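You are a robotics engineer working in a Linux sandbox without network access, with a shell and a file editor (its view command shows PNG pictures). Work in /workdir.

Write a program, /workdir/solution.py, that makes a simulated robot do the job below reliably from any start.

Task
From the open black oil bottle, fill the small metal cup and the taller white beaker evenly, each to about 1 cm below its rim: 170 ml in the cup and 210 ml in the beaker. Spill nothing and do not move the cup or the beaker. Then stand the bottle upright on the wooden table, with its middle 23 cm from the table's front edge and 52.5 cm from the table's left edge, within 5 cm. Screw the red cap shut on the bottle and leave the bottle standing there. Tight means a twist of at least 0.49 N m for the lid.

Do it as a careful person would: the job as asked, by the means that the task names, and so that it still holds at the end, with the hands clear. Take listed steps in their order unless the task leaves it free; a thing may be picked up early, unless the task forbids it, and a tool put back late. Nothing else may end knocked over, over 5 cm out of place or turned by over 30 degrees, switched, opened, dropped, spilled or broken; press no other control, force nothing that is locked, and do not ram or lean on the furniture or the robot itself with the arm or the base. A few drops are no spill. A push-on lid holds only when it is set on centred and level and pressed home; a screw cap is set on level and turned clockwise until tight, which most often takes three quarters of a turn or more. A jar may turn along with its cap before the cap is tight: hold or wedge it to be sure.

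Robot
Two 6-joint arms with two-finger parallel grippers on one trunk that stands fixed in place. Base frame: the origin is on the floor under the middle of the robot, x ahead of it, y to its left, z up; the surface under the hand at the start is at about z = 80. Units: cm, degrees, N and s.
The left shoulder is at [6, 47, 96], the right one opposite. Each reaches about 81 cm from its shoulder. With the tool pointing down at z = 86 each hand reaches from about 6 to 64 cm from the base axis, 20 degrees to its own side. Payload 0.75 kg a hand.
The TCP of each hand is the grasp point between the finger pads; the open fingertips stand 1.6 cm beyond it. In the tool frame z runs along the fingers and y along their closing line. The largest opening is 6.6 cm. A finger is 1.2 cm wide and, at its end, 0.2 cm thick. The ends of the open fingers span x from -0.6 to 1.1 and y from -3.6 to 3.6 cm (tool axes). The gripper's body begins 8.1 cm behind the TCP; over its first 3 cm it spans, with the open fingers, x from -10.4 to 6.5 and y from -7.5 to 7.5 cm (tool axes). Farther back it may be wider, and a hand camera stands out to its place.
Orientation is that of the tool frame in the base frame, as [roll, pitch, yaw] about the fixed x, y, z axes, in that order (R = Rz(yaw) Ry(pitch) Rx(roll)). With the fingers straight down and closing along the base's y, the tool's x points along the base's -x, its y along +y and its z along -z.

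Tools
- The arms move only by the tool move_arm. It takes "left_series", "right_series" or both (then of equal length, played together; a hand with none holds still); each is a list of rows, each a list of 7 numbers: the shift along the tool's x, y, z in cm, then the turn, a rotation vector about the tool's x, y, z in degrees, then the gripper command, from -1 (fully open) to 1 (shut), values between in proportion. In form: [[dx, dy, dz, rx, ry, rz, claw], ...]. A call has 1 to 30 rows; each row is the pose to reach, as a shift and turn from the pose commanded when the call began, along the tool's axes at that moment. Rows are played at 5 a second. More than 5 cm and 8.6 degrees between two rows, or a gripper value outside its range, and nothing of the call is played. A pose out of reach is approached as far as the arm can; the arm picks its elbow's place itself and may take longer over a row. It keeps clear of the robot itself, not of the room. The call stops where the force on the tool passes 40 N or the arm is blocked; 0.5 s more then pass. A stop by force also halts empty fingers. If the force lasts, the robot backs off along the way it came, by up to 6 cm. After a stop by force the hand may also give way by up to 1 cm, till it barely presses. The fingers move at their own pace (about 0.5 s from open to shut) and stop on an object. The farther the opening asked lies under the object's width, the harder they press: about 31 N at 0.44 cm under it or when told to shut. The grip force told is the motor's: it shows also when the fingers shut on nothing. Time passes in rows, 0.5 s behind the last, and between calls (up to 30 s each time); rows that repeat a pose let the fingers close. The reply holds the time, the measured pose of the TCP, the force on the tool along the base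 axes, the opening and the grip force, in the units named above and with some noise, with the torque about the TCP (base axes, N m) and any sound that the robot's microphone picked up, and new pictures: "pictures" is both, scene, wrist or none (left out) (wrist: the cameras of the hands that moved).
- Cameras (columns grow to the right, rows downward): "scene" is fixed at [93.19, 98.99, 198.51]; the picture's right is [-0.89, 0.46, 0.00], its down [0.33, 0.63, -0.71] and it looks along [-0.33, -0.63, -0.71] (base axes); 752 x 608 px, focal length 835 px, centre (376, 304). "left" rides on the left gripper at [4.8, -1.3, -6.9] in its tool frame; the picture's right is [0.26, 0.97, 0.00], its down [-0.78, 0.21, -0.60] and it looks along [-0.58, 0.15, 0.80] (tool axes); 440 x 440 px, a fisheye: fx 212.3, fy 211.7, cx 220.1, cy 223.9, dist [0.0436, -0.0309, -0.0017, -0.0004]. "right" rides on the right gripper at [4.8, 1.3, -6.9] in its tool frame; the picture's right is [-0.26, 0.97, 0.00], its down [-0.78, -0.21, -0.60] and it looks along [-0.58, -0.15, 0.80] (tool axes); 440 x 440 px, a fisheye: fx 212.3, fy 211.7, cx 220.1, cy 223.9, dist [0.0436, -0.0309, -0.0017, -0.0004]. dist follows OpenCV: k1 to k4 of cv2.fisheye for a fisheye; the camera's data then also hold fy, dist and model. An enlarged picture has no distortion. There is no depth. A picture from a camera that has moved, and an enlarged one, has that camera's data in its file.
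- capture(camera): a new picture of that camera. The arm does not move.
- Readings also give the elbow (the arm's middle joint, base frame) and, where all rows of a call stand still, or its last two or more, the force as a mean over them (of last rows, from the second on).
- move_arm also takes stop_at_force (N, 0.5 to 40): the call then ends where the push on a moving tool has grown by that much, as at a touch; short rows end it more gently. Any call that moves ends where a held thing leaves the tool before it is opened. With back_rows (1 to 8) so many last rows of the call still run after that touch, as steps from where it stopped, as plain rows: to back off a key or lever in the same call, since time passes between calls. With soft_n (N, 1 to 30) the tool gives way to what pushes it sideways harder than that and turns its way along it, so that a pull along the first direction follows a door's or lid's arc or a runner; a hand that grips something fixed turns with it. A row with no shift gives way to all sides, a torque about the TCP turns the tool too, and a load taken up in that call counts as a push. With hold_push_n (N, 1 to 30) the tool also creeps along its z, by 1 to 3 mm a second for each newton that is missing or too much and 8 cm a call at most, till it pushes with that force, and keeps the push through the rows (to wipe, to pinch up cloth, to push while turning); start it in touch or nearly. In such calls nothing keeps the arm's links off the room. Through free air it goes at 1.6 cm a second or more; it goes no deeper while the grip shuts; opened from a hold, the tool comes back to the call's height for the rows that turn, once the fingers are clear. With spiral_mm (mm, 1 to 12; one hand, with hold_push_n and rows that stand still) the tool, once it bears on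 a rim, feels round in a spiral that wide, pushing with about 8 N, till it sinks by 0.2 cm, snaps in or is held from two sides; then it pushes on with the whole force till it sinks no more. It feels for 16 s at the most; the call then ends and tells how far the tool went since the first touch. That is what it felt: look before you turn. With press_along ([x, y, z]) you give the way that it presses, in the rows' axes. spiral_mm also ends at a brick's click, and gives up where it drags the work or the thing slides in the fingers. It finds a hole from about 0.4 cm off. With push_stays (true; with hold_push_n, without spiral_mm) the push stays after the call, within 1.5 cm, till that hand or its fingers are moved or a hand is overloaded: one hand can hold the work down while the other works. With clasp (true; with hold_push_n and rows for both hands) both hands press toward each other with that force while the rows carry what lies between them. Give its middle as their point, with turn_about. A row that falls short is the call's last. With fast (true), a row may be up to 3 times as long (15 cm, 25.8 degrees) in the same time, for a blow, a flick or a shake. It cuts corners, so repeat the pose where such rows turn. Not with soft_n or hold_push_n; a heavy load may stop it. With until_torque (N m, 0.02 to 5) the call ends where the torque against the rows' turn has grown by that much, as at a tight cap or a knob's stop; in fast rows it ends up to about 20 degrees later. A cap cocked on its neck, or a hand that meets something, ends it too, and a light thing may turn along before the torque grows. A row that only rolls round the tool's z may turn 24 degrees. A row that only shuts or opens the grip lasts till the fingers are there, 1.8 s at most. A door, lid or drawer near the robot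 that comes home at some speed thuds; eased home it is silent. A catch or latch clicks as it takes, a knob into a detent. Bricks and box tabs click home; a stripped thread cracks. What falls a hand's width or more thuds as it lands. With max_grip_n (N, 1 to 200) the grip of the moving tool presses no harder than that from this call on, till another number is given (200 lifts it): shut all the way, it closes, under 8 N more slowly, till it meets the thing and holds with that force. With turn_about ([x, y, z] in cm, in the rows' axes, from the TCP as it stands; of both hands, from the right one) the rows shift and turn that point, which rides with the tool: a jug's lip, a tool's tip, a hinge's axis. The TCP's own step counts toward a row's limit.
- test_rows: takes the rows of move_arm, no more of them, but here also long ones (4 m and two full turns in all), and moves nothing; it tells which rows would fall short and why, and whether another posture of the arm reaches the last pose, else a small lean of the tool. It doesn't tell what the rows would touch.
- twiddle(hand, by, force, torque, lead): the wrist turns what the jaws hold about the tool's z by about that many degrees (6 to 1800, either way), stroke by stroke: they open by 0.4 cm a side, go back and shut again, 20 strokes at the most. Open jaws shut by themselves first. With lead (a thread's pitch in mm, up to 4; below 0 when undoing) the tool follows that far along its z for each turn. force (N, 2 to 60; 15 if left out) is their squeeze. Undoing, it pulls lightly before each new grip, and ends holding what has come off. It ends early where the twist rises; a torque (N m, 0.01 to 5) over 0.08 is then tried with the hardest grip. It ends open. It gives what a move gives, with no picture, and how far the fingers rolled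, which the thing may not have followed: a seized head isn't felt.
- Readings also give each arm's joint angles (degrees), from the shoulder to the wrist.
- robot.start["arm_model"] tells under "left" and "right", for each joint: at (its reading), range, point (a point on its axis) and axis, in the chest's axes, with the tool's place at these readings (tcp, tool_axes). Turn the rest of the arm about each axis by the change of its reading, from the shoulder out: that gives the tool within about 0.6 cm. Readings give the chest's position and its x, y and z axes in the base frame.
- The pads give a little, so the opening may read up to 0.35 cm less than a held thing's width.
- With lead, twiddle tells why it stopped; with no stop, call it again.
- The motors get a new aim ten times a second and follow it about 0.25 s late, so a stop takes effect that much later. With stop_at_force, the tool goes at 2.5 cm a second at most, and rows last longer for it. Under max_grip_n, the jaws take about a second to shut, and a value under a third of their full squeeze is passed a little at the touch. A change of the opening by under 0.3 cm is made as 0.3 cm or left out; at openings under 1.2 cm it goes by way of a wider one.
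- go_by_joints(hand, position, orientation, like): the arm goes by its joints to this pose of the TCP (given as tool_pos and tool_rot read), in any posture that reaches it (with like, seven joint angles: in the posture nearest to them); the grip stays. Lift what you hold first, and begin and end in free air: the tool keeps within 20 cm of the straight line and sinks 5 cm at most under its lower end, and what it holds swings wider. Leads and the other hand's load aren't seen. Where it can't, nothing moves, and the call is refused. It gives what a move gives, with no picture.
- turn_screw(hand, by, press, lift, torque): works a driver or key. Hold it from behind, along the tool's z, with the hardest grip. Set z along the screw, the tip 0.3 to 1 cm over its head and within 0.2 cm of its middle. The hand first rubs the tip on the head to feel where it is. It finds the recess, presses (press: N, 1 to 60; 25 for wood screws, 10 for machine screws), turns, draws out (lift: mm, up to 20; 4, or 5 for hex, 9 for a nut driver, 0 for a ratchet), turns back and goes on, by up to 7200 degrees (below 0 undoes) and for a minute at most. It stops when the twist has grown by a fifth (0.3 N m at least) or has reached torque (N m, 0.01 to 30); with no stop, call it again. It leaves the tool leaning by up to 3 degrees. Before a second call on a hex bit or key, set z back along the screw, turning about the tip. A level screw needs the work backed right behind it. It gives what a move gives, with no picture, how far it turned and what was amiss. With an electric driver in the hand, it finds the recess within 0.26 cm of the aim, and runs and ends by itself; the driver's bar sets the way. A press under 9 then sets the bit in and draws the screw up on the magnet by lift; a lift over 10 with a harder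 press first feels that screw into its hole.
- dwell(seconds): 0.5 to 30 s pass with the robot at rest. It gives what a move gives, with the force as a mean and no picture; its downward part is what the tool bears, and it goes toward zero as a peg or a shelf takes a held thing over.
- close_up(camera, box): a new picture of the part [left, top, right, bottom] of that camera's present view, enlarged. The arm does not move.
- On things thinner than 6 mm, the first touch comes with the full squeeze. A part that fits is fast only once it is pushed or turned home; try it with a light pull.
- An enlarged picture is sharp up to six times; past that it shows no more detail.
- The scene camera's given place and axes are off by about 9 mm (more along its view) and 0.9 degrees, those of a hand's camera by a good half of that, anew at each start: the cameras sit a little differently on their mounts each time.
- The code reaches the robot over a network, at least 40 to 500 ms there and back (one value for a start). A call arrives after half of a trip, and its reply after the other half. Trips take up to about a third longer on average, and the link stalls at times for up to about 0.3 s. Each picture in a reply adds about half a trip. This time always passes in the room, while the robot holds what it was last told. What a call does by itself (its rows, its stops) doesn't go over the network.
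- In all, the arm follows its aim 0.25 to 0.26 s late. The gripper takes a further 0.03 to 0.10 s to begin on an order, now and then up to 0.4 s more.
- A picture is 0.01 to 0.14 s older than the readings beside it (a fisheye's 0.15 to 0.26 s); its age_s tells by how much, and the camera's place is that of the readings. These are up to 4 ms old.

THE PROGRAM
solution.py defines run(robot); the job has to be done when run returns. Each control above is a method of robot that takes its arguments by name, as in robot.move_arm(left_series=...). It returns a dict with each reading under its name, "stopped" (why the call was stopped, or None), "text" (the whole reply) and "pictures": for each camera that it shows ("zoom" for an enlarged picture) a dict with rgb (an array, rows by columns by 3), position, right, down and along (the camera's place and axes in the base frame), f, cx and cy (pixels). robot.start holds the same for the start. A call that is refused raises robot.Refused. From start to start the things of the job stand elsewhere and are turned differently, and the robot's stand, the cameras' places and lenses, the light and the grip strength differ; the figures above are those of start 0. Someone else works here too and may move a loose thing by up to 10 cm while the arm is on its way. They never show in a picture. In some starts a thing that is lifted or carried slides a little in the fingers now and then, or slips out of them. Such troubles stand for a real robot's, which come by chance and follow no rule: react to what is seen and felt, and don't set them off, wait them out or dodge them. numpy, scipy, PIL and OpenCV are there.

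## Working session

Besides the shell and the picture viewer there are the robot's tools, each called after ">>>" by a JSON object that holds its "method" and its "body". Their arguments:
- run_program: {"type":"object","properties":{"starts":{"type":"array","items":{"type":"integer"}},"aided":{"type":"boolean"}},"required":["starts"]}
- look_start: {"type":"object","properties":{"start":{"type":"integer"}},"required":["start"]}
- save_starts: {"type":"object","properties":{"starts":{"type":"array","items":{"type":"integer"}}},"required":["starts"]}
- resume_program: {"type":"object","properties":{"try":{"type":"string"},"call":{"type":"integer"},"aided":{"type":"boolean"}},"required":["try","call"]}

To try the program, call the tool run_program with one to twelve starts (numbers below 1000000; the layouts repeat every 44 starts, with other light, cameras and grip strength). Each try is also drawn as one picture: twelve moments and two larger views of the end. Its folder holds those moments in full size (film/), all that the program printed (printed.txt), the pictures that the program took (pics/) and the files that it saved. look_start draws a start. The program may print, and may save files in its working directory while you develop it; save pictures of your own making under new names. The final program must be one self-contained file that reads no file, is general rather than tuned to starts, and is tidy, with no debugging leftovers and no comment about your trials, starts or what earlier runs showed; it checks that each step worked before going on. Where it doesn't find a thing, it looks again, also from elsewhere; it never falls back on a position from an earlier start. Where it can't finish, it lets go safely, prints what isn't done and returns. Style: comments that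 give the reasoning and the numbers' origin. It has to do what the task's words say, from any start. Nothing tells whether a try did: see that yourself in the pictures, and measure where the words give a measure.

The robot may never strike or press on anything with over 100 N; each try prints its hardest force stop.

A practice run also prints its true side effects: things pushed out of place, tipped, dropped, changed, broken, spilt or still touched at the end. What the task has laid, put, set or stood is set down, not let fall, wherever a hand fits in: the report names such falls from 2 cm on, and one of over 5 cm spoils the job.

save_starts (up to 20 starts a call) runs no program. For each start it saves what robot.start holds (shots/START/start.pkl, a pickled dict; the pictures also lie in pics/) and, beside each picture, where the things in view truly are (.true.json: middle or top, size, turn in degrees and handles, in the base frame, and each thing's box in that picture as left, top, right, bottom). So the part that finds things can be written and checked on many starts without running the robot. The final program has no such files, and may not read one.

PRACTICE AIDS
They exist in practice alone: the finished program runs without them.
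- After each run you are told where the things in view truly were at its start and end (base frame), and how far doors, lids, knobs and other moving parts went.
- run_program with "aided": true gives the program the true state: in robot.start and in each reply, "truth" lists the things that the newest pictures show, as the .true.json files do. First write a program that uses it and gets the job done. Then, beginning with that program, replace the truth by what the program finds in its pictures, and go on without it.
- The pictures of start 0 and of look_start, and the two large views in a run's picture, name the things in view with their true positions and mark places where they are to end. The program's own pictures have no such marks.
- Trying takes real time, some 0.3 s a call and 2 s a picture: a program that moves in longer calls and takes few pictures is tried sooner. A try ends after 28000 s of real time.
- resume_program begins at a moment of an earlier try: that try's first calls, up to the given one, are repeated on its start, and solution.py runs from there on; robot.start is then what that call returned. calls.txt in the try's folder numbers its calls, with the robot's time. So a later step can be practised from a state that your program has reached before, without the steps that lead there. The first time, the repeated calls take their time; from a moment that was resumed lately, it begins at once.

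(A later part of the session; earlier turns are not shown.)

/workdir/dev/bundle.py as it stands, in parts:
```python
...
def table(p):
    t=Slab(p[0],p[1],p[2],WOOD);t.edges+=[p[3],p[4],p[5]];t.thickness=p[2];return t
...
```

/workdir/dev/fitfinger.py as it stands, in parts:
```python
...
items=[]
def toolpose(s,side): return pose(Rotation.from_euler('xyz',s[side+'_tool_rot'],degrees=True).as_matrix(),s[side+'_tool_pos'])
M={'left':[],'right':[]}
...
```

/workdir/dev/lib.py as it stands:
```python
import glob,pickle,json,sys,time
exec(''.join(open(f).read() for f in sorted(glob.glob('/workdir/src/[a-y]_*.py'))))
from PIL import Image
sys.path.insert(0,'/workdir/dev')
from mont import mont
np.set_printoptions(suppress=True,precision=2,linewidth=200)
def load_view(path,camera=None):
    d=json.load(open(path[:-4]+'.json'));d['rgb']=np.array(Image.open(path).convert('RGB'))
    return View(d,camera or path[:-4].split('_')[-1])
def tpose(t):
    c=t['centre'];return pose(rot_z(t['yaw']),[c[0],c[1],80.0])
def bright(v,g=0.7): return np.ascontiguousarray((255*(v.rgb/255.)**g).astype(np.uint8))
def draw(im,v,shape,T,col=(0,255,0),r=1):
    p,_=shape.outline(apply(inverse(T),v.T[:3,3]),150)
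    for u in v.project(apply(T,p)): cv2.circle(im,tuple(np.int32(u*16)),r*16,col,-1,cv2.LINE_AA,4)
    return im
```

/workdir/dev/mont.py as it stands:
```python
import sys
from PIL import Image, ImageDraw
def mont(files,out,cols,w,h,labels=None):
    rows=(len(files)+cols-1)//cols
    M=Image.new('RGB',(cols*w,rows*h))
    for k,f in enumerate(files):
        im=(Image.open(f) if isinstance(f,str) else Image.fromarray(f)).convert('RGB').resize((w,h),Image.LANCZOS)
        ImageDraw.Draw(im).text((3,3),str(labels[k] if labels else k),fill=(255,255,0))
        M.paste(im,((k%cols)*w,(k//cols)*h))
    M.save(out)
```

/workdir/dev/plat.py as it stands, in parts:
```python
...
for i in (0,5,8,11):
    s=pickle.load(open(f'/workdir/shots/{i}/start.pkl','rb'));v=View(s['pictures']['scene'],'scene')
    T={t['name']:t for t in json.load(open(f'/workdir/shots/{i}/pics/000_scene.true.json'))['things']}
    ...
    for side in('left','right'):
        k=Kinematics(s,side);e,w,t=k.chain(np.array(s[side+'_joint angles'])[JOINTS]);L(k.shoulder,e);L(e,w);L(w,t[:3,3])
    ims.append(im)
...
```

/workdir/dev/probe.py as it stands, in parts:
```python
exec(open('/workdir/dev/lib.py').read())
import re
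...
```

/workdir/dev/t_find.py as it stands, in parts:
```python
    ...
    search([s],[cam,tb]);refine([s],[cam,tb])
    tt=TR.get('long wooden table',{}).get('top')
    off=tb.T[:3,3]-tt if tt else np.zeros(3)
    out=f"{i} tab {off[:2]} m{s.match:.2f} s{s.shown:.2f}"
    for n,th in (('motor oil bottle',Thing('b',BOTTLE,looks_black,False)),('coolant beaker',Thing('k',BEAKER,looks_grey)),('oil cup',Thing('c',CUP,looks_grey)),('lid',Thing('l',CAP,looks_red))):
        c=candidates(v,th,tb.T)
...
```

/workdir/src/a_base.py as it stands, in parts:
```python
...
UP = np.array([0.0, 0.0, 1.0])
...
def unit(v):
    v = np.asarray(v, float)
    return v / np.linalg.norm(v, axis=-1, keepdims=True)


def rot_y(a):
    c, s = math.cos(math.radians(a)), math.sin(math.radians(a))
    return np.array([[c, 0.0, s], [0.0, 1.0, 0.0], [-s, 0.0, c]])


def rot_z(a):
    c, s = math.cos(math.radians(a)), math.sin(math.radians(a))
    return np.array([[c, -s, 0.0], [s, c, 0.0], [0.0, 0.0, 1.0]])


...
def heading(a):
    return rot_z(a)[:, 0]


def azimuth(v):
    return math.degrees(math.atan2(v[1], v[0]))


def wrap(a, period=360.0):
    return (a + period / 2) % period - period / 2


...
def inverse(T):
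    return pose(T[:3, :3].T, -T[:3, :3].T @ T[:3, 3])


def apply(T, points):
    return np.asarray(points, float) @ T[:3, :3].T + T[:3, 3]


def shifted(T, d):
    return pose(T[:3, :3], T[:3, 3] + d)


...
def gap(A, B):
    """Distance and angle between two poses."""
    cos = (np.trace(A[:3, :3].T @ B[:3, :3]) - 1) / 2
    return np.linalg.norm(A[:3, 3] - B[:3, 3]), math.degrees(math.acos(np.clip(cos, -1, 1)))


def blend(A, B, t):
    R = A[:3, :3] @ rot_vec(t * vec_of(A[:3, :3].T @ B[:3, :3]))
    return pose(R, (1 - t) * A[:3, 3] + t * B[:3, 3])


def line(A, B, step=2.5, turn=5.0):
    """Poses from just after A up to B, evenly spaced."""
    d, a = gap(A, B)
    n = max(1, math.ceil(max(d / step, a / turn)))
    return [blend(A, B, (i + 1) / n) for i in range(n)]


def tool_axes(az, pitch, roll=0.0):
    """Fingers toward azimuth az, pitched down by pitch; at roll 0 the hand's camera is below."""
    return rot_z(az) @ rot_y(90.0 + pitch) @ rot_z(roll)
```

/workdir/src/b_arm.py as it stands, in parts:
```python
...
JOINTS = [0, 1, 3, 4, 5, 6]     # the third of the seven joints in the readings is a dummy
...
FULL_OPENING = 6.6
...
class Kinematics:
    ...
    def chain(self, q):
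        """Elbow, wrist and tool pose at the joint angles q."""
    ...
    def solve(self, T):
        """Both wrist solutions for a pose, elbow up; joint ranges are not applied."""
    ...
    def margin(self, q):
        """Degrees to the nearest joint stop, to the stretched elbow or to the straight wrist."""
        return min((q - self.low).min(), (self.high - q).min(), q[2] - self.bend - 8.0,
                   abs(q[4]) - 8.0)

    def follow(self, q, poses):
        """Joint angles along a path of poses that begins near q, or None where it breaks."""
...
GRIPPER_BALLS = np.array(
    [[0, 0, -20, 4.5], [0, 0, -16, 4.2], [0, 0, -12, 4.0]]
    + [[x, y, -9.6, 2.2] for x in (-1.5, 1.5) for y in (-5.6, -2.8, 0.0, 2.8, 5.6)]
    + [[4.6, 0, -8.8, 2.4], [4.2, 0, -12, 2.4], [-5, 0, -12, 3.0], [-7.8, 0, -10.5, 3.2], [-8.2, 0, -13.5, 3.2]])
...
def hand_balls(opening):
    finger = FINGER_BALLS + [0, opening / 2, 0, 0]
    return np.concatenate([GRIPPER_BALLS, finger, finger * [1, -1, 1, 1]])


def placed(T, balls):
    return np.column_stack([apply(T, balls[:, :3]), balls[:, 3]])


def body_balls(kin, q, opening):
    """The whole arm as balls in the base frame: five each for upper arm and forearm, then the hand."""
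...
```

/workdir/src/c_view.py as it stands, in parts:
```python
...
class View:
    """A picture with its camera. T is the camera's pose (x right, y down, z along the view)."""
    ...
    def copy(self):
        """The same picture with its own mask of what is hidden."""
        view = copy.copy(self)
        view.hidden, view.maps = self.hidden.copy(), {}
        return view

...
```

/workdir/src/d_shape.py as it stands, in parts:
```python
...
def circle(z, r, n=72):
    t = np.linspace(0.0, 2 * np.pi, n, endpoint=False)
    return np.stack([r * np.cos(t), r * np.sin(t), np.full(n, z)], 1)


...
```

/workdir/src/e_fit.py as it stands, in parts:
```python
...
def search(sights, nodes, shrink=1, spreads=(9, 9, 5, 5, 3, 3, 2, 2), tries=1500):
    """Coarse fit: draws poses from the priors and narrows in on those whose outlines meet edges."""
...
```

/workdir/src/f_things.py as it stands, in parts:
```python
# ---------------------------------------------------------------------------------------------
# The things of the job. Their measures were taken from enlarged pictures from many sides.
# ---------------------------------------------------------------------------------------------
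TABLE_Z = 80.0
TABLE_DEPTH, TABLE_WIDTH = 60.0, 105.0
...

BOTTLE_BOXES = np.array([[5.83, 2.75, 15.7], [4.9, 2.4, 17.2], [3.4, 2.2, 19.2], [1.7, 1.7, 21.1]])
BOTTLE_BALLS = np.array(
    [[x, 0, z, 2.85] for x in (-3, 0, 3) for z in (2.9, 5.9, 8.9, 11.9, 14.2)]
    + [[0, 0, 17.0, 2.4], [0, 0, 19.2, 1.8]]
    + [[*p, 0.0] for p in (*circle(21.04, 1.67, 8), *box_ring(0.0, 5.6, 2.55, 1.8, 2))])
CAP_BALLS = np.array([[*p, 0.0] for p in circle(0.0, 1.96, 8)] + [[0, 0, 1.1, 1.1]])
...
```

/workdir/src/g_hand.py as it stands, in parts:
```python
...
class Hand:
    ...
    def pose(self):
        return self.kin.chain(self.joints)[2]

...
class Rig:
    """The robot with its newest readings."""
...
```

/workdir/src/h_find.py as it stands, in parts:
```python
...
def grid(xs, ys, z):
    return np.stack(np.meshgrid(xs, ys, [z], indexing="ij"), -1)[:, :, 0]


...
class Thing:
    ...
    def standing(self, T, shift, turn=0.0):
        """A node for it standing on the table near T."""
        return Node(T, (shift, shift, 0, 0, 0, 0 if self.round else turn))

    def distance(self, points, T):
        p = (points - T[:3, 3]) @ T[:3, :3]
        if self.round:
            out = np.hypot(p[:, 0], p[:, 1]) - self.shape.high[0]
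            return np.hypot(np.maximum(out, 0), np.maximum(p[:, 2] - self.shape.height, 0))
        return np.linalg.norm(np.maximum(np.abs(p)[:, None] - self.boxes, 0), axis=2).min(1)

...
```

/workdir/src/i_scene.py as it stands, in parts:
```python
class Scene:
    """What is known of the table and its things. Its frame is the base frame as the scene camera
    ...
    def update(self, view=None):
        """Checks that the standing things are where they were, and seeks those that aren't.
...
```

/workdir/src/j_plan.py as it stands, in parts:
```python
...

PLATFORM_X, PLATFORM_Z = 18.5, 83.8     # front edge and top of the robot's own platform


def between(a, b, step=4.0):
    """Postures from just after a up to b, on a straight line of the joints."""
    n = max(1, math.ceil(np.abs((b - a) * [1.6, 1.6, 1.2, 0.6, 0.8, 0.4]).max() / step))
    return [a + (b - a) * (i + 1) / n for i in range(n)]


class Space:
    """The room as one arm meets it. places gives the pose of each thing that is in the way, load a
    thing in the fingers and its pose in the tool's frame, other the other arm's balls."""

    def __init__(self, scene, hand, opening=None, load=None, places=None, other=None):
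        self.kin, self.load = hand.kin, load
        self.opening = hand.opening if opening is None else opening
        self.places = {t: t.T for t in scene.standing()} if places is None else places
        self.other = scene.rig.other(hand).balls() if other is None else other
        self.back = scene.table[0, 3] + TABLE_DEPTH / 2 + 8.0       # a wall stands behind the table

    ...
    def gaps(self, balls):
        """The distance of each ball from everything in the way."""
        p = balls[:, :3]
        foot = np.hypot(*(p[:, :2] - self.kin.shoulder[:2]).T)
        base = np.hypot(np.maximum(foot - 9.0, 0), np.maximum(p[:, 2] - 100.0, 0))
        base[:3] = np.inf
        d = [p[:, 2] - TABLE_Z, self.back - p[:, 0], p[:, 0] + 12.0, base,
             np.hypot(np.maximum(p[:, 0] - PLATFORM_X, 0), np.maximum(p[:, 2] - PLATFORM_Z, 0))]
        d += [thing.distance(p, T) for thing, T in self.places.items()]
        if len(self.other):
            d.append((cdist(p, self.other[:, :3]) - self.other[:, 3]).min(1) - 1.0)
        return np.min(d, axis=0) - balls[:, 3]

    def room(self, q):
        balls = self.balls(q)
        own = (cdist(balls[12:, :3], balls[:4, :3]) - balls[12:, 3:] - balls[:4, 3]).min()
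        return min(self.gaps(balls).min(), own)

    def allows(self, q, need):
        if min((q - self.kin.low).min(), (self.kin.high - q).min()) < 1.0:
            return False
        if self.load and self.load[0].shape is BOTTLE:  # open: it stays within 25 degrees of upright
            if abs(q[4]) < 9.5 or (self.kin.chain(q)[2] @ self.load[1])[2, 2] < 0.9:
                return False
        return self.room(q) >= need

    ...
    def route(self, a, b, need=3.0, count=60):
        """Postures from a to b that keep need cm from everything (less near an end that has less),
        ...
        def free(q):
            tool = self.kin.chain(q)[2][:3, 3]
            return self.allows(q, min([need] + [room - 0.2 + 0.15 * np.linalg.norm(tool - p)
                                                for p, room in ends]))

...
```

```bash
cd /workdir; python3 - <<'EOF'
s=open('src/j_plan.py').read()
s=s.replace('''            if abs(q[4]) < 9.5 or (self.kin.chain(q)[2] @ self.load[1])[2, 2] < 0.9:''','''            if (self.kin.chain(q)[2] @ self.load[1])[2, 2] < 0.9:''')
s=s.replace('''    def __init__(self, scene, hand, opening=None, load=None, places=None, other=None):
        self.kin, self.load = hand.kin, load
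        self.opening = hand.opening if opening is None else opening
        self.places = {t: t.T for t in scene.standing()} if places is None else places
        self.other = scene.rig.other(hand).balls() if other is None else other
''','''    def __init__(self, scene, hand, opening=FULL_OPENING, load=None, places=None, other=None):
        self.kin, self.opening, self.load = hand.kin, opening, load
        self.places = {t: t.T for t in scene.standing()} | (places or {})
        self.places = {t: T for t, T in self.places.items() if T is not None}
        self.other = scene.rig.other(hand).balls() if other is None else other
        # A thing that hasn't been found might stand anywhere.
        self.floor = TABLE_Z + max([0.0] + [t.shape.height for t in scene.things[:3] if t.T is None])
''')
s=s.replace('''"""The room as one arm meets it. places gives the pose of each thing that is in the way, load a
    thing in the fingers and its pose in the tool's frame, other the other arm's balls."""''','''"""The room as one arm meets it. load is a thing in the fingers with its pose in the tool's frame.
    places puts things elsewhere (None: out of the way), and other replaces the other arm's balls."""''')
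s=s.replace("d = [p[:, 2] - TABLE_Z, self.back","d = [p[:, 2] - self.floor, self.back")
s=s.replace('''    def allows(self''','''    def paths(self, poses, need, margin=3.0):
        """Each way for the arm to follow the poses with need cm of room and margin degrees from its
        limits, with a grade from 0 to 1 for how much it has of both."""
        for q in self.kin.solve(poses[0]):
            path = self.kin.follow(q, poses)
            if path and (spare := min(map(self.kin.margin, path))) > margin:
                if (room := min(map(self.room, path))) > need:
                    yield path, min(1.0, spare / 20.0, room / 3.5)

    def allows(self''')
s=s.replace('''def between(a, b, step=4.0):''','''def effort(a, b):
    return float(np.linalg.norm((b - a) * JOINT_WEIGHTS))


def between(a, b, step=4.0):''')
s=s.replace("[1.6, 1.6, 1.2, 0.6, 0.8, 0.4]","JOINT_WEIGHTS")
s=s.replace('''own platform
''','''own platform
JOINT_WEIGHTS = np.array([1.6, 1.6, 1.2, 0.6, 0.8, 0.4])    # roughly how far each joint throws the hand
''')
s+='''def in_sight(eye, points, balls):
    """The share of the points that no ball hides from the eye."""
    to, at = points - eye, balls[:, :3] - eye
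    along = np.clip(to @ at.T / (to * to).sum(1)[:, None], 0.0, 1.0)
    miss = np.linalg.norm(along[..., None] * to[:, None] - at, axis=2)
    return float((miss > balls[:, 3]).all(1).mean())


'''
open('src/j_plan.py','w').write(s)
s=open('src/f_things.py').read()
s=s.replace("[1.7, 1.7, 21.1]]","[1.7, 1.7, 22.3]]").replace("*circle(21.04, 1.67, 8)","*circle(22.3, 1.67, 8)")
s=s.replace('''BOTTLE_BOXES =''','''# The neck ends 1.25 cm above its dark wall: there the cap bears, and there the oil begins to fall.
NECK_TOP = 22.3
BOTTLE_BOXES =''').replace("22.3]]","NECK_TOP]]").replace("circle(22.3,","circle(NECK_TOP,")
open('src/f_things.py','w').write(s)
EOF
cat > src/k_choose.py <<'EOF'
# ---------------------------------------------------------------------------------------------
# Choosing grasps and postures. The right arm pours and holds the bottle, since the cup and the
# beaker stand on its side; the left one brings the cap.
# ---------------------------------------------------------------------------------------------

PADS = np.array([0.3, 0.0, 1.0])    # where the fingers bear on a thing, in the tool's frame
BODY_WIDTH, NECK_WIDTH, CAP_WIDTH = 5.75, 3.3, 3.85     # as the opening reads on them
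# Holds across the bottle's flat sides, as (pitch, height): over its middle, so that its weight
# doesn't twist it in the fingers, and high enough for the hand to clear the table while pouring.
BODY_HOLDS = [(10.0, 11.0), (0.0, 12.5), (20.0, 12.5)]
CAP_PITCHES = (55.0, 45.0, 65.0, 35.0)  # leaning, the hand reaches farther than straight down


class Grasp:
    """A way to take a thing: tool is the hand's pose in the thing's frame, and the hand comes in
    along the thing-frame vector entry."""

    def __init__(self, az, pitch, roll, height, width, entry=None):
        R = tool_axes(az, pitch, roll)
        self.pitch, self.width = pitch, width
        self.tool = pose(R, height * UP - R @ PADS)
        self.entry = 7.0 * R[:, 2] - UP if entry is None else entry

    def poses(self, T, lift=4.0):
        """From the lifted pose down to the grasp and out again."""
        at = T @ self.tool
        return [shifted(at, lift * UP), at] + line(at, shifted(at, -T[:3, :3] @ self.entry), 4.0)

    def clears(self, thing):
        balls = placed(self.tool, GRIPPER_BALLS)
        return (thing.distance(balls[:, :3], np.eye(4)) - balls[:, 3]).min() > 0.0


def body_grasps(holds):
    return [Grasp(az, pitch, 0.0, height, BODY_WIDTH, 10.5 * heading(az) - UP)
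            for pitch, height in holds for az in (0.0, 180.0)]


def neck_grasps():
    return [Grasp(az, pitch, 0.0, 20.7, NECK_WIDTH) for pitch in (50.0, 30.0) for az in range(0, 360, 20)]


def cap_grasps(pitch):
    return [Grasp(az, pitch, 0.0, 1.3, CAP_WIDTH) for az in range(0, 360, 15)]


def reachable(scene, hand, thing, T, grasps, need=1.2, **changes):
    """(grade, grasp, postures along its poses) for the grasps that fit a thing at T, best first."""
    space = Space(scene, hand, places={**changes.pop("places", {}), thing: None}, **changes)
    found = []
    for grasp in grasps:
        poses = grasp.poses(T)
        if thing is scene.cap:      # the fingertips and the camera must come close to the table
            space.floor = TABLE_Z - 3.0
        if grasp.clears(thing):
            found += [(grade - effort(hand.joints, path[-1]) / 1000, grasp, path)
                      for path, grade in space.paths(poses, need)]
    return sorted(found, key=lambda f: -f[0])


class Pour:
    """The bottle tilted over a flat side, its lip above a vessel and its stream toward azimuth way.
    side says which flat side goes down."""

    TILTS = np.arange(0.0, 116.0, 5.0)
    SHORT = 0.7     # the stream lands 0.3 to 1.3 cm ahead of the lip at the flow used here

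    def __init__(self, vessel, way, side):
        self.vessel, self.way, self.side = vessel, way, side
        self.heights = self.path = None

    def bottle(self, tilt, height):
        R = rot_z(self.way) @ rot_y(tilt) @ rot_z(-90.0 * self.side)
        lip = self.vessel.top + height * UP - self.SHORT * heading(self.way)
        return pose(R, lip - R @ [0.0, 1.55 * self.side, NECK_TOP])

    def poses(self, space):
        """The hand's poses at TILTS, with the lip as low as leaves room around hand and bottle."""
        thing, grasp = space.load
        balls = np.concatenate([placed(inverse(grasp), hand_balls(BODY_WIDTH)), thing.balls])
        height, heights = 2.5, []
        for tilt in self.TILTS[::-1]:
            need = np.interp(tilt, [45.0, 80.0], [4.0, 1.7])    # more while the move is fast
            for _ in range(25):
                lack = need - space.gaps(placed(self.bottle(tilt, height), balls)).min()
                if lack < 0.05:
                    break
                height += max(lack, 0.2)
            heights.append(height)
        # Upward steps are spread over the tilts before them, which keeps the path smooth.
        heights = np.array(heights[::-1])
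        self.heights = np.maximum(heights, ndimage.uniform_filter1d(heights, 3, mode="nearest"))
        return [self.bottle(t, h) @ inverse(grasp) for t, h in zip(self.TILTS, self.heights)]

    def posture(self, tilt):
        return np.array([np.interp(tilt, self.TILTS, column) for column in np.array(self.path).T])

    def seen_from(self, eye, space, others):
        """How much shows of the far wall where the level will stand, and of the bottle's shoulders."""
        top = self.vessel.top
        if eye[2] - top[2] < 0.55 * np.linalg.norm((eye - top)[:2]):     # too flat to look in
            return 0.0
        far = azimuth(top - eye)
        wall = np.array([top + 3.0 * heading(far + a) - UP for a in range(-70, 71, 10)])
        shares = []
        for tilt in (85.0, 100.0):
            q = self.posture(tilt)
            arm = np.concatenate([body_balls(space.kin, q, BODY_WIDTH), others])
            B = space.kin.chain(q)[2] @ space.load[1]
            neck = apply(B, [[x, 0.0, z] for x, z in ((-5, 15), (-3, 18), (0, 19), (0, 21), (3, 18), (5, 15))])
            shares += [in_sight(eye, wall, np.concatenate([arm, placed(B, BOTTLE_BALLS)]) + [0, 0, 0, 0.4]),
                       in_sight(eye, neck, arm)]
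        return min(shares)


def pours(scene, vessel, grasp, other=None):
    """(grade, pour, share the scene camera sees) for the ways to pour into a vessel, best first."""
    hand, found = scene.rig.right, []
    space = Space(scene, hand, BODY_WIDTH, (scene.bottle, grasp), {scene.bottle: None}, other)
    for way in range(0, 360, 15):
        for side in (1, -1):
            trial = Pour(vessel, way, side)
            if not hand.kin.solve(trial.bottle(90.0, 3.0) @ inverse(grasp)):
                continue
            poses = trial.poses(space)
            drop = np.interp(85.0, Pour.TILTS, trial.heights)
            for path, grade in space.paths(poses, 1.2) if drop < 6.0 else []:
                pour = copy.copy(trial)
                pour.path = path
                seen = pour.seen_from(scene.camera[:3, 3], space, space.other)
                spare = min(map(hand.kin.margin, path))
                grade = min(1.0, spare / 15.0) + min(seen, 0.7) - 0.15 * drop
                found.append((grade - effort(hand.joints, path[0]) / 1000, pour, seen))
    return sorted(found, key=lambda f: -f[0])


def cap_hold(neck, az, pitch):
    """The hand's pose with the pads on a cap that sits on the bottle standing at neck."""
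    return shifted(Grasp(az, pitch, 0.0, SEATED + 1.3, CAP_WIDTH).tool, neck)


SEATED = 20.75      # height of the cap's lower edge on the bottle, before it is turned


def best_stroke(scene, place, pitch, holder):
    """The widest clockwise stroke of the left hand round a bottle standing at place, as the
    azimuths it goes through and its postures; holder is the right arm's balls."""
    hand = scene.rig.left
    space = Space(scene, hand, FULL_OPENING, places={scene.bottle: None, scene.cap: None}, other=holder)
    middle, best = azimuth(place - hand.kin.shoulder), []
    for branch in (0, 1):
        run = []
        for az in middle + np.arange(75.0, -76.0, -7.5):
            T = cap_hold(place, az, pitch)
            # It must also reach 4 cm higher, where it comes from and goes to.
            q, above = hand.kin.solve(T), hand.kin.solve(shifted(T, 4.0 * UP))
            if q and above and hand.kin.margin(q[branch]) > 4.0 and space.room(q[branch]) > 1.0:
                joined = run and np.abs(q[branch] - run[-1][1]).max() < 25.0
                run = (run if joined else []) + [(az, q[branch])]
            else:
                run = []
            if len(run) > len(best):
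                best = run
    spare = max(0, len(best) - 15) // 2     # 105 degrees are enough; keep the middle
    best = best[spare:spare + 15]
    return [az for az, _ in best], [q for _, q in best]


def stands(scene, grasp, goal):
    """(grade, the bottle's pose, postures down to it) for standing the bottle so that the right hand
    can keep hold and the left can fetch the cap and screw it on; best first. The places lie
    within 3 cm of the goal, of the 5 allowed, and the nearest good one ends the search."""
    rig, found = scene.rig, []
    space = Space(scene, rig.right, FULL_OPENING, places={scene.bottle: None}, other=np.zeros((0, 4)))
    back = inverse(grasp)[:3, 2] * [1, 1, 0]
    for off in (0.0, 1.5, 3.0):
        for place in [goal + off * heading(a) for a in range(0, 360, 45 if off else 360)]:
            holds = []
            for yaw in range(0, 360, 15):
                B = pose(rot_z(yaw), place)
                at = B @ inverse(grasp)
                balls = placed(shifted(B, 10.0 * UP), BOTTLE_BALLS)
                balls[:, 2] -= 10.0
                if any((t.distance(balls[:, :3], T) - balls[:, 3]).min() < 1.5 for t, T in space.places.items()):
                    continue
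                out = shifted(at, UP - 9.0 * unit(B[:3, :3] @ back))
                poses = [shifted(at, 11.0 * UP), shifted(at, 4.0 * UP), at, blend(at, out, 0.5), out]
                holds += [(grade - effort(rig.right.joints, path[0]) / 1000, B, path[:3])
                          for path, grade in space.paths(poses, 1.2)]
            for grade, B, path in sorted(holds, key=lambda f: -f[0])[:3]:
                ease = capping(scene, B, body_balls(rig.right.kin, path[-1], BODY_WIDTH))[0]
                found.append((min(grade + 0.3, 1.0) + 2.0 * ease - 0.1 * off, B, path))
                if ease > 0.9:
                    break
        found.sort(key=lambda f: -f[0])
        if found and found[0][0] > 2.4:
            break
    return found


def capping(scene, B, holder):
    """(ease from 0 to 1, pitch, stroke) for screwing the cap on a bottle at B. The hand keeps one
    pitch from the table to the neck, so that the cap arrives level."""
    best = (0.0, None, None)
    for pitch in CAP_PITCHES:
        stroke = best_stroke(scene, B[:3, 3], pitch, holder)
        ease = min(1.0, 7.5 * (len(stroke[0]) - 1) / 75.0)
        if ease > max(best[0], 0.3) and scene.cap.T is not None and not scene.rig.left.held:
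            ways = reachable(scene, scene.rig.left, scene.cap, scene.cap.T, cap_grasps(pitch),
                             places={scene.bottle: B}, other=holder)
            ease = min(ease, 0.7 + ways[0][0]) if ways else 0.0
        if ease > max(best[0], 0.3):
            best = (ease, pitch, stroke)
        if best[0] > 0.9:
            break
    return best


def handovers(scene, holds):
    """(grade, hand, grasp, postures, new pose) for setting the bottle where the right hand can take
    it by the body; best first. It is carried just above the table, so the way must be free."""
    rig, bottle, nobody = scene.rig, scene.bottle, np.zeros((0, 4))
    grasps = [(hand, *way) for hand in rig.hands for way in
              reachable(scene, hand, bottle, bottle.T, body_grasps(BODY_HOLDS[:1]) + neck_grasps(),
                        other=nobody)]
    others, targets = [t for t in scene.standing() if t is not bottle], []
    yaw = azimuth(bottle.T[:3, 0])
    for place in bottle.place + grid(np.arange(-25.0, 26.0, 5.0), np.arange(-20.0, 21.0, 5.0), 0.0).reshape(-1, 3):
        if (np.abs(place - scene.table[:3, 3])[:2] < [TABLE_DEPTH / 2 - 9, TABLE_WIDTH / 2 - 9]).all():
            for skew in (-60, -30, 0, 30, 60):
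                turn = wrap(azimuth(place - rig.right.kin.shoulder) + skew - yaw, 180.0)
                cost = np.linalg.norm(place - bottle.place) / 40 + abs(turn) / 200
                targets.append((cost, pose(rot_z(yaw + turn), place)))
    found = []
    for cost, B in sorted(targets, key=lambda t: t[0]):
        if found and 2.0 - cost < found[0][0]:
            break
        way = [bottle.T] + line(bottle.T, B, 3.0, 10.0)
        rooms = [min([9.0] + [(t.distance(apply(T, BOTTLE_BALLS[:, :3]), t.T) - BOTTLE_BALLS[:, 3]).min()
                              for t in others]) for T in way]
        if rooms[-1] < 2.5 or min(rooms) < min(2.0, rooms[0] - 0.3):
            continue
        takes = reachable(scene, rig.right, bottle, B, body_grasps(holds), other=nobody)
        for hand, grade, grasp, path in grasps if takes else []:
            poses = [shifted(T, 1.5 * UP) @ grasp.tool for T in way] + grasp.poses(B)[1:]
            carry = hand.kin.follow(path[1], poses)
            if carry is None or (spare := min(map(hand.kin.margin, carry))) < 3.0:
                continue
            # A bottle that slides a little is still held by its body, but not by its neck.
            grade = min(grade + 0.3, spare / 12.0, 0.8) + 0.2 * (grasp.width == BODY_WIDTH)
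            grade += min(takes[0][0] + 0.2, 1.0) - cost
            space = Space(scene, hand, places={bottle: None}, other=nobody)
            if (not found or grade > found[0][0] - 0.1) and min(map(space.room, carry)) > 1.5:
                found = sorted(found + [(grade, hand, grasp, path, B)], key=lambda f: -f[0])
    return found


EOF
cat > dev/fake.py <<'EOF'
exec(open('/workdir/dev/lib.py').read())
def layouts():
    L={}
    for i in list(range(48))+[88,89]:
        for c in ['left','right','scene']:
            for t in json.load(open(f'/workdir/shots/{i}/pics/000_{c}.true.json'))['things']: L.setdefault(i%44,{})[t['name']]=t
    return L
LAY=layouts()
class R: pass
def put(h,q):
    full=np.zeros(7);full[JOINTS]=q;T=h.kin.chain(q)[2]
    h.rig.last.update({h.side+'_joint angles':full,h.side+'_tool_pos':T[:3,3],h.side+'_tool_rot':Rotation.from_matrix(T[:3,:3]).as_euler('xyz',degrees=True)})
def fake(i):
    r=R();r.start=pickle.load(open(f'/workdir/shots/{i}/start.pkl','rb'));rig=Rig(r);sc=Scene(rig);L=LAY[i%44]
    sc.camera=View(r.start['pictures']['scene'],'scene').T
    sc.table=pose(None,L['long wooden table']['top'] if 'long wooden table' in L else [50,7.5,80])
    for t,n in zip(sc.things,('motor oil bottle','oil cup','coolant beaker','lid')): t.T=tpose(L[n]) if n in L else None
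    return rig,sc
EOF
cat > dev/t_plan.py <<'EOF'
exec(open('/workdir/dev/fake.py').read())
PARK=np.array([-10,-35,115,0,90,0.])
for i in eval(sys.argv[1]):
    rig,sc=fake(i);t0=time.time();put(rig.left,PARK);out=f'{i:2d}'
    ways=reachable(sc,rig.right,sc.bottle,sc.bottle.T,body_grasps(BODY_HOLDS))
    if ways and ways[0][0]>0.25: out+=f' direct {ways[0][0]:.2f} p{ways[0][1].pitch:.0f}'
    else:
        ho=handovers(sc,BODY_HOLDS[:1])
        if not ho: print(i,'NO HANDOVER');continue
        g,h,gr,path,B=ho[0];out+=f' move {g:.2f} {h.side[0]} w{gr.width} {gap(B,sc.bottle.T)[0]:.0f}cm {gap(B,sc.bottle.T)[1]:.0f}d';sc.bottle.T=B
        ways=reachable(sc,rig.right,sc.bottle,sc.bottle.T,body_grasps(BODY_HOLDS))
    out+=f' [{time.time()-t0:.1f}]';t0=time.time()
    h=rig.right;_,gr,path=ways[0];put(h,path[0]);h.held=sc.bottle;h.grasp=inverse(gr.tool)
    sp=Space(sc,h,BODY_WIDTH,(sc.bottle,h.grasp))
    for v in (sc.cup,sc.beaker):
        ps=pours(sc,v,h.grasp)
        for k,(g,p,seen) in enumerate(ps):
            way=sp.route(h.joints,p.path[0])
            if way: out+=f' | n{len(ps)} k{k} see{seen:.2f} h{p.heights[17]:.1f} m{min(map(h.kin.margin,p.path)):.0f} r{len(way)}';put(h,p.path[0]);break
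        else: out+=' | NO POUR'
    out+=f' [{time.time()-t0:.1f}]';t0=time.time()
    goal=sc.table[:3,3]+[-7,0,0];ss=stands(sc,h.grasp,goal)
    for k,(g,B,path) in enumerate(ss):
        way=sp.route(h.joints,path[0])
        if way:
            put(h,path[-1]);e,pitch,stroke=capping(sc,B,body_balls(h.kin,path[-1],BODY_WIDTH))
            out+=f' | g{g:.2f} k{k} off{np.linalg.norm(B[:3,3]-goal):.1f} r{len(way)} e{e:.2f} p{pitch} span{0 if not stroke else 7.5*(len(stroke[0])-1)}';break
    else: out+=' | NO STAND'
    print(out+f' [{time.time()-t0:.1f}]',flush=True)
EOF
(python3 dev/t_plan.py 'range(0,44,2)' > /tmp/a.txt 2>&1 & python3 dev/t_plan.py 'range(1,44,2)' > /tmp/b.txt 2>&1; wait); sort -n /tmp/a.txt /tmp/b.txt
```

```text
 0 direct 0.90 p20 [0.0] | n18 k0 see1.00 h2.5 m22 r11 | n21 k0 see1.00 h2.5 m18 r23 [0.6] | g2.80 k0 off0.0 r21 e0.90 p45.0 span67.5 [0.2]
<sys>:0: UserWarning: Gimbal lock detected. Setting third angle to zero since it is not possible to uniquely determine all angles.
<sys>:0: UserWarning: Gimbal lock detected. Setting third angle to zero since it is not possible to uniquely determine all angles.
 1 move 1.49 r w3.3 5cm 38d [0.3] | n17 k0 see1.00 h2.5 m23 r13 | n29 k0 see1.00 h2.5 m15 r15 [0.6] | g1.00 k0 off0.0 r5 e0.00 pNone span0 [0.9]
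 2 move 1.39 l w3.3 11cm 26d [0.2] | n8 k0 see0.73 h2.5 m13 r13 | n28 k0 see0.80 h2.5 m22 r21 [0.5] | g2.30 k0 off3.0 r8 e0.80 p45.0 span60.0 [0.9]
 3 direct 0.86 p20 [0.0] | n6 k0 see1.00 h2.5 m29 r24 | n28 k0 see1.00 h2.5 m17 r14 [0.5] | g2.76 k0 off1.5 r28 e1.00 p55.0 span75.0 [1.3]
 4 move 1.40 l w5.75 11cm 65d [0.2] | n2 k0 see0.00 h5.7 m13 r14 | n25 k0 see0.67 h2.5 m27 r12 [0.4] | g2.50 k0 off3.0 r19 e0.90 p35.0 span67.5 [1.3]
 5 move 1.59 l w5.75 5cm 48d [0.1] | n18 k0 see1.00 h2.5 m31 r8 | n24 k0 see0.93 h2.5 m24 r13 [0.5] | g2.50 k0 off3.0 r16 e0.90 p35.0 span67.5 [5.0]
 6 direct 0.81 p0 [0.0] | n16 k0 see1.00 h2.5 m16 r11 | n30 k0 see0.83 h3.7 m22 r19 [0.5] | g3.00 k0 off0.0 r19 e1.00 p55.0 span105.0 [0.1]
 7 direct 0.35 p20 [0.0] | n5 k0 see0.93 h2.5 m9 r38 | n27 k0 see0.83 h2.5 m30 r14 [0.5] | g2.60 k0 off0.0 r14 e0.80 p55.0 span60.0 [0.2]
 8 move 1.68 r w3.3 0cm 20d [0.2] | n18 k0 see0.73 h2.5 m23 r13 | n26 k0 see0.80 h2.5 m20 r14 [0.6] | g3.00 k0 off0.0 r16 e1.00 p55.0 span82.5 [0.1]
 9 direct 0.70 p20 [0.0] | n19 k0 see0.73 h2.5 m21 r9 | n26 k0 see1.00 h2.5 m20 r13 [0.5] | g3.00 k0 off0.0 r15 e1.00 p55.0 span90.0 [0.1]
10 move 1.57 l w5.75 7cm 51d [0.3] | n9 k0 see0.80 h2.5 m16 r10 | n32 k0 see0.73 h2.5 m30 r11 [0.5] | g3.00 k0 off0.0 r21 e1.00 p55.0 span75.0 [0.1]
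11 direct 0.88 p20 [0.0] | n9 k0 see0.87 h2.5 m18 r41 | n28 k0 see0.93 h2.5 m23 r13 [0.6] | g2.70 k0 off3.0 r24 e1.00 p55.0 span82.5 [1.4]
12 direct 0.87 p20 [0.0] | n26 k0 see0.80 h2.5 m25 r19 | n17 k0 see0.73 h2.5 m21 r16 [0.6] | g2.60 k0 off0.0 r23 e0.80 p45.0 span60.0 [0.1]
13 move 1.39 l w5.75 7cm 8d [0.3] | n23 k0 see1.00 h2.5 m18 r24 | n19 k0 see0.93 h2.5 m26 r20 [0.6] | g3.00 k0 off0.0 r24 e1.00 p55.0 span75.0 [0.1]
14 direct 0.74 p0 [0.0] | n9 k0 see0.80 h2.5 m17 r9 | n31 k0 see0.80 h2.5 m18 r14 [0.4] | g3.00 k0 off0.0 r19 e1.00 p55.0 span105.0 [0.1]
15 move 1.30 l w5.75 10cm 69d [0.4] | n17 k0 see0.73 h2.5 m16 r27 | n24 k0 see0.80 h2.5 m18 r17 [0.5] | g2.60 k0 off1.5 r17 e1.00 p55.0 span82.5 [0.8]
16 move 1.23 r w3.3 10cm 49d [0.7] | n18 k0 see0.83 h2.5 m19 r15 | n27 k0 see0.80 h3.4 m18 r11 [0.5] | g3.00 k0 off0.0 r19 e1.00 p55.0 span82.5 [0.1]
17 direct 0.87 p20 [0.0] | n12 k0 see1.00 h2.5 m29 r28 | n26 k0 see1.00 h2.5 m18 r17 [0.6] | g3.00 k0 off0.0 r23 e1.00 p55.0 span82.5 [0.1]
18 direct 0.90 p20 [0.0] | n20 k0 see1.00 h2.5 m35 r11 | n20 k0 see0.83 h2.5 m26 r12 [0.6] | g2.45 k0 off1.5 r22 e0.80 p35.0 span60.0 [1.0]
19 direct 0.81 p20 [0.0] | n10 k0 see0.60 h2.5 m22 r36 | n28 k0 see0.80 h2.5 m16 r12 [0.6] | g3.00 k0 off0.0 r24 e1.00 p55.0 span82.5 [0.1]
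20 move 1.44 l w3.3 7cm 15d [0.3] | n1 k0 see0.00 h2.5 m8 r15 | n27 k0 see1.00 h2.5 m21 r18 [0.4] | g2.45 k0 off1.5 r16 e0.80 p45.0 span60.0 [0.8]
21 move 1.28 l w5.75 5cm 66d [0.3] | n20 k0 see0.73 h2.5 m19 r13 | n26 k0 see0.80 h2.5 m31 r10 [0.5] | g2.69 k0 off1.5 r14 e1.00 p55.0 span82.5 [0.8]
22 move 1.54 l w5.75 10cm 18d [0.2] | n10 k0 see0.60 h2.5 m15 r18 | n27 k0 see0.80 h2.5 m18 r16 [0.4] | g3.00 k0 off0.0 r19 e1.00 p55.0 span82.5 [0.1]
23 direct 0.90 p20 [0.0] | n17 k0 see1.00 h4.5 m18 r13 | n24 k0 see1.00 h2.5 m24 r6 [0.4] | g2.65 k0 off1.5 r21 e0.90 p55.0 span67.5 [0.7]
24 direct 0.91 p20 [0.0] | n21 k0 see0.73 h2.5 m24 r12 | n26 k0 see0.67 h2.5 m29 r19 [0.6] | g2.60 k0 off0.0 r26 e0.80 p45.0 span60.0 [0.2]
25 direct 0.88 p20 [0.0] | n15 k0 see1.00 h2.5 m23 r30 | n28 k0 see1.00 h2.5 m24 r18 [0.6] | g2.80 k0 off0.0 r23 e0.90 p35.0 span67.5 [0.2]
26 direct 0.82 p20 [0.0] | n20 k0 see0.83 h2.5 m22 r15 | n28 k0 see0.93 h2.5 m15 r18 [0.5] | g3.00 k0 off0.0 r21 e1.00 p55.0 span82.5 [0.1]
27 move 1.33 l w3.3 18cm 4d [0.2] | n2 k0 see0.83 h5.2 m6 r12 | n30 k0 see0.73 h2.5 m37 r17 [0.4] | g3.00 k0 off0.0 r10 e1.00 p55.0 span75.0 [0.1]
28 move 1.65 l w5.75 7cm 24d [0.1] | n1 k0 see1.00 h3.9 m7 r34 | n25 k0 see1.00 h2.7 m19 r14 [0.4] | NO STAND [0.0]
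29 move 1.69 l w5.75 0cm 55d [0.2] | n25 k0 see0.93 h2.5 m23 r10 | n28 k0 see1.00 h2.5 m17 r13 [0.6] | g3.00 k0 off0.0 r13 e1.00 p45.0 span82.5 [0.2]
30 direct 0.71 p20 [0.0] | n18 k0 see1.00 h2.5 m23 r25 | n26 k0 see1.00 h2.5 m20 r15 [0.6] | g1.00 k0 off0.0 r8 e0.00 pNone span0 [0.5]
31 direct 0.90 p20 [0.0] | n17 k0 see1.00 h2.5 m15 r16 | n28 k0 see1.00 h2.5 m17 r16 [0.6] | g2.80 k0 off0.0 r24 e0.90 p35.0 span67.5 [0.2]
32 direct 0.84 p10 [0.0] | n4 k0 see0.53 h5.0 m14 r29 | n23 k0 see0.80 h2.5 m18 r11 [0.4] | g3.00 k0 off0.0 r12 e1.00 p45.0 span105.0 [0.1]
33 direct 0.88 p20 [0.0] | n5 k0 see1.00 h2.5 m27 r29 | n29 k0 see1.00 h2.5 m20 r13 [0.5] | g3.00 k0 off0.0 r24 e1.00 p55.0 span97.5 [0.1]
34 direct 0.87 p20 [0.0] | n10 k0 see1.00 h2.5 m23 r30 | n14 k0 see0.83 h2.5 m19 r30 [0.5] | g3.00 k0 off0.0 r23 e1.00 p55.0 span75.0 [0.1]
35 direct 0.58 p20 [0.0] | n7 k0 see0.80 h2.5 m21 r28 | n28 k0 see0.93 h2.5 m21 r15 [0.6] | g1.65 k0 off1.5 r14 e0.40 p55.0 span30.0 [1.3]
36 direct 0.88 p20 [0.0] | n16 k0 see0.93 h2.5 m15 r7 | n26 k0 see1.00 h2.5 m15 r18 [0.6] | g3.00 k0 off0.0 r17 e1.00 p55.0 span82.5 [0.1]
37 direct 0.70 p10 [0.0] | n7 k0 see0.93 h3.7 m14 r19 | n32 k0 see1.00 h2.5 m19 r14 [0.4] | g3.00 k0 off0.0 r9 e1.00 p65.0 span105.0 [0.1]
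38 direct 0.90 p20 [0.0] | n12 k0 see1.00 h2.5 m27 r30 | n29 k0 see1.00 h2.5 m16 r12 [0.6] | g3.00 k0 off0.0 r18 e1.00 p55.0 span75.0 [0.1]
39 direct 0.86 p20 [0.0] | NO POUR | n19 k0 see0.67 h2.5 m25 r7 [0.3] | g3.00 k0 off0.0 r7 e1.00 p45.0 span82.5 [0.1]
40 direct 0.86 p20 [0.0] | n25 k0 see0.93 h2.5 m22 r17 | n27 k0 see1.00 h2.5 m16 r15 [0.6] | g3.00 k0 off0.0 r27 e1.00 p55.0 span82.5 [0.1]
41 move 1.81 l w5.75 5cm 12d [0.1] | n17 k0 see1.00 h2.5 m16 r7 | n28 k0 see1.00 h2.5 m18 r11 [0.5] | g3.00 k0 off0.0 r12 e1.00 p55.0 span82.5 [0.1]
42 move 1.42 l w5.75 10cm 35d [0.4] | n6 k0 see1.00 h2.5 m31 r27 | n27 k0 see0.93 h2.5 m18 r11 [0.5] | g3.00 k0 off0.0 r21 e1.00 p55.0 span90.0 [0.1]
43 direct 0.52 p20 [0.0] | n7 k0 see1.00 h2.5 m10 r13 | n26 k0 see1.00 h2.5 m22 r17 [0.5] | g1.80 k0 off0.0 r10 e0.40 p35.0 span30.0 [1.3]
```

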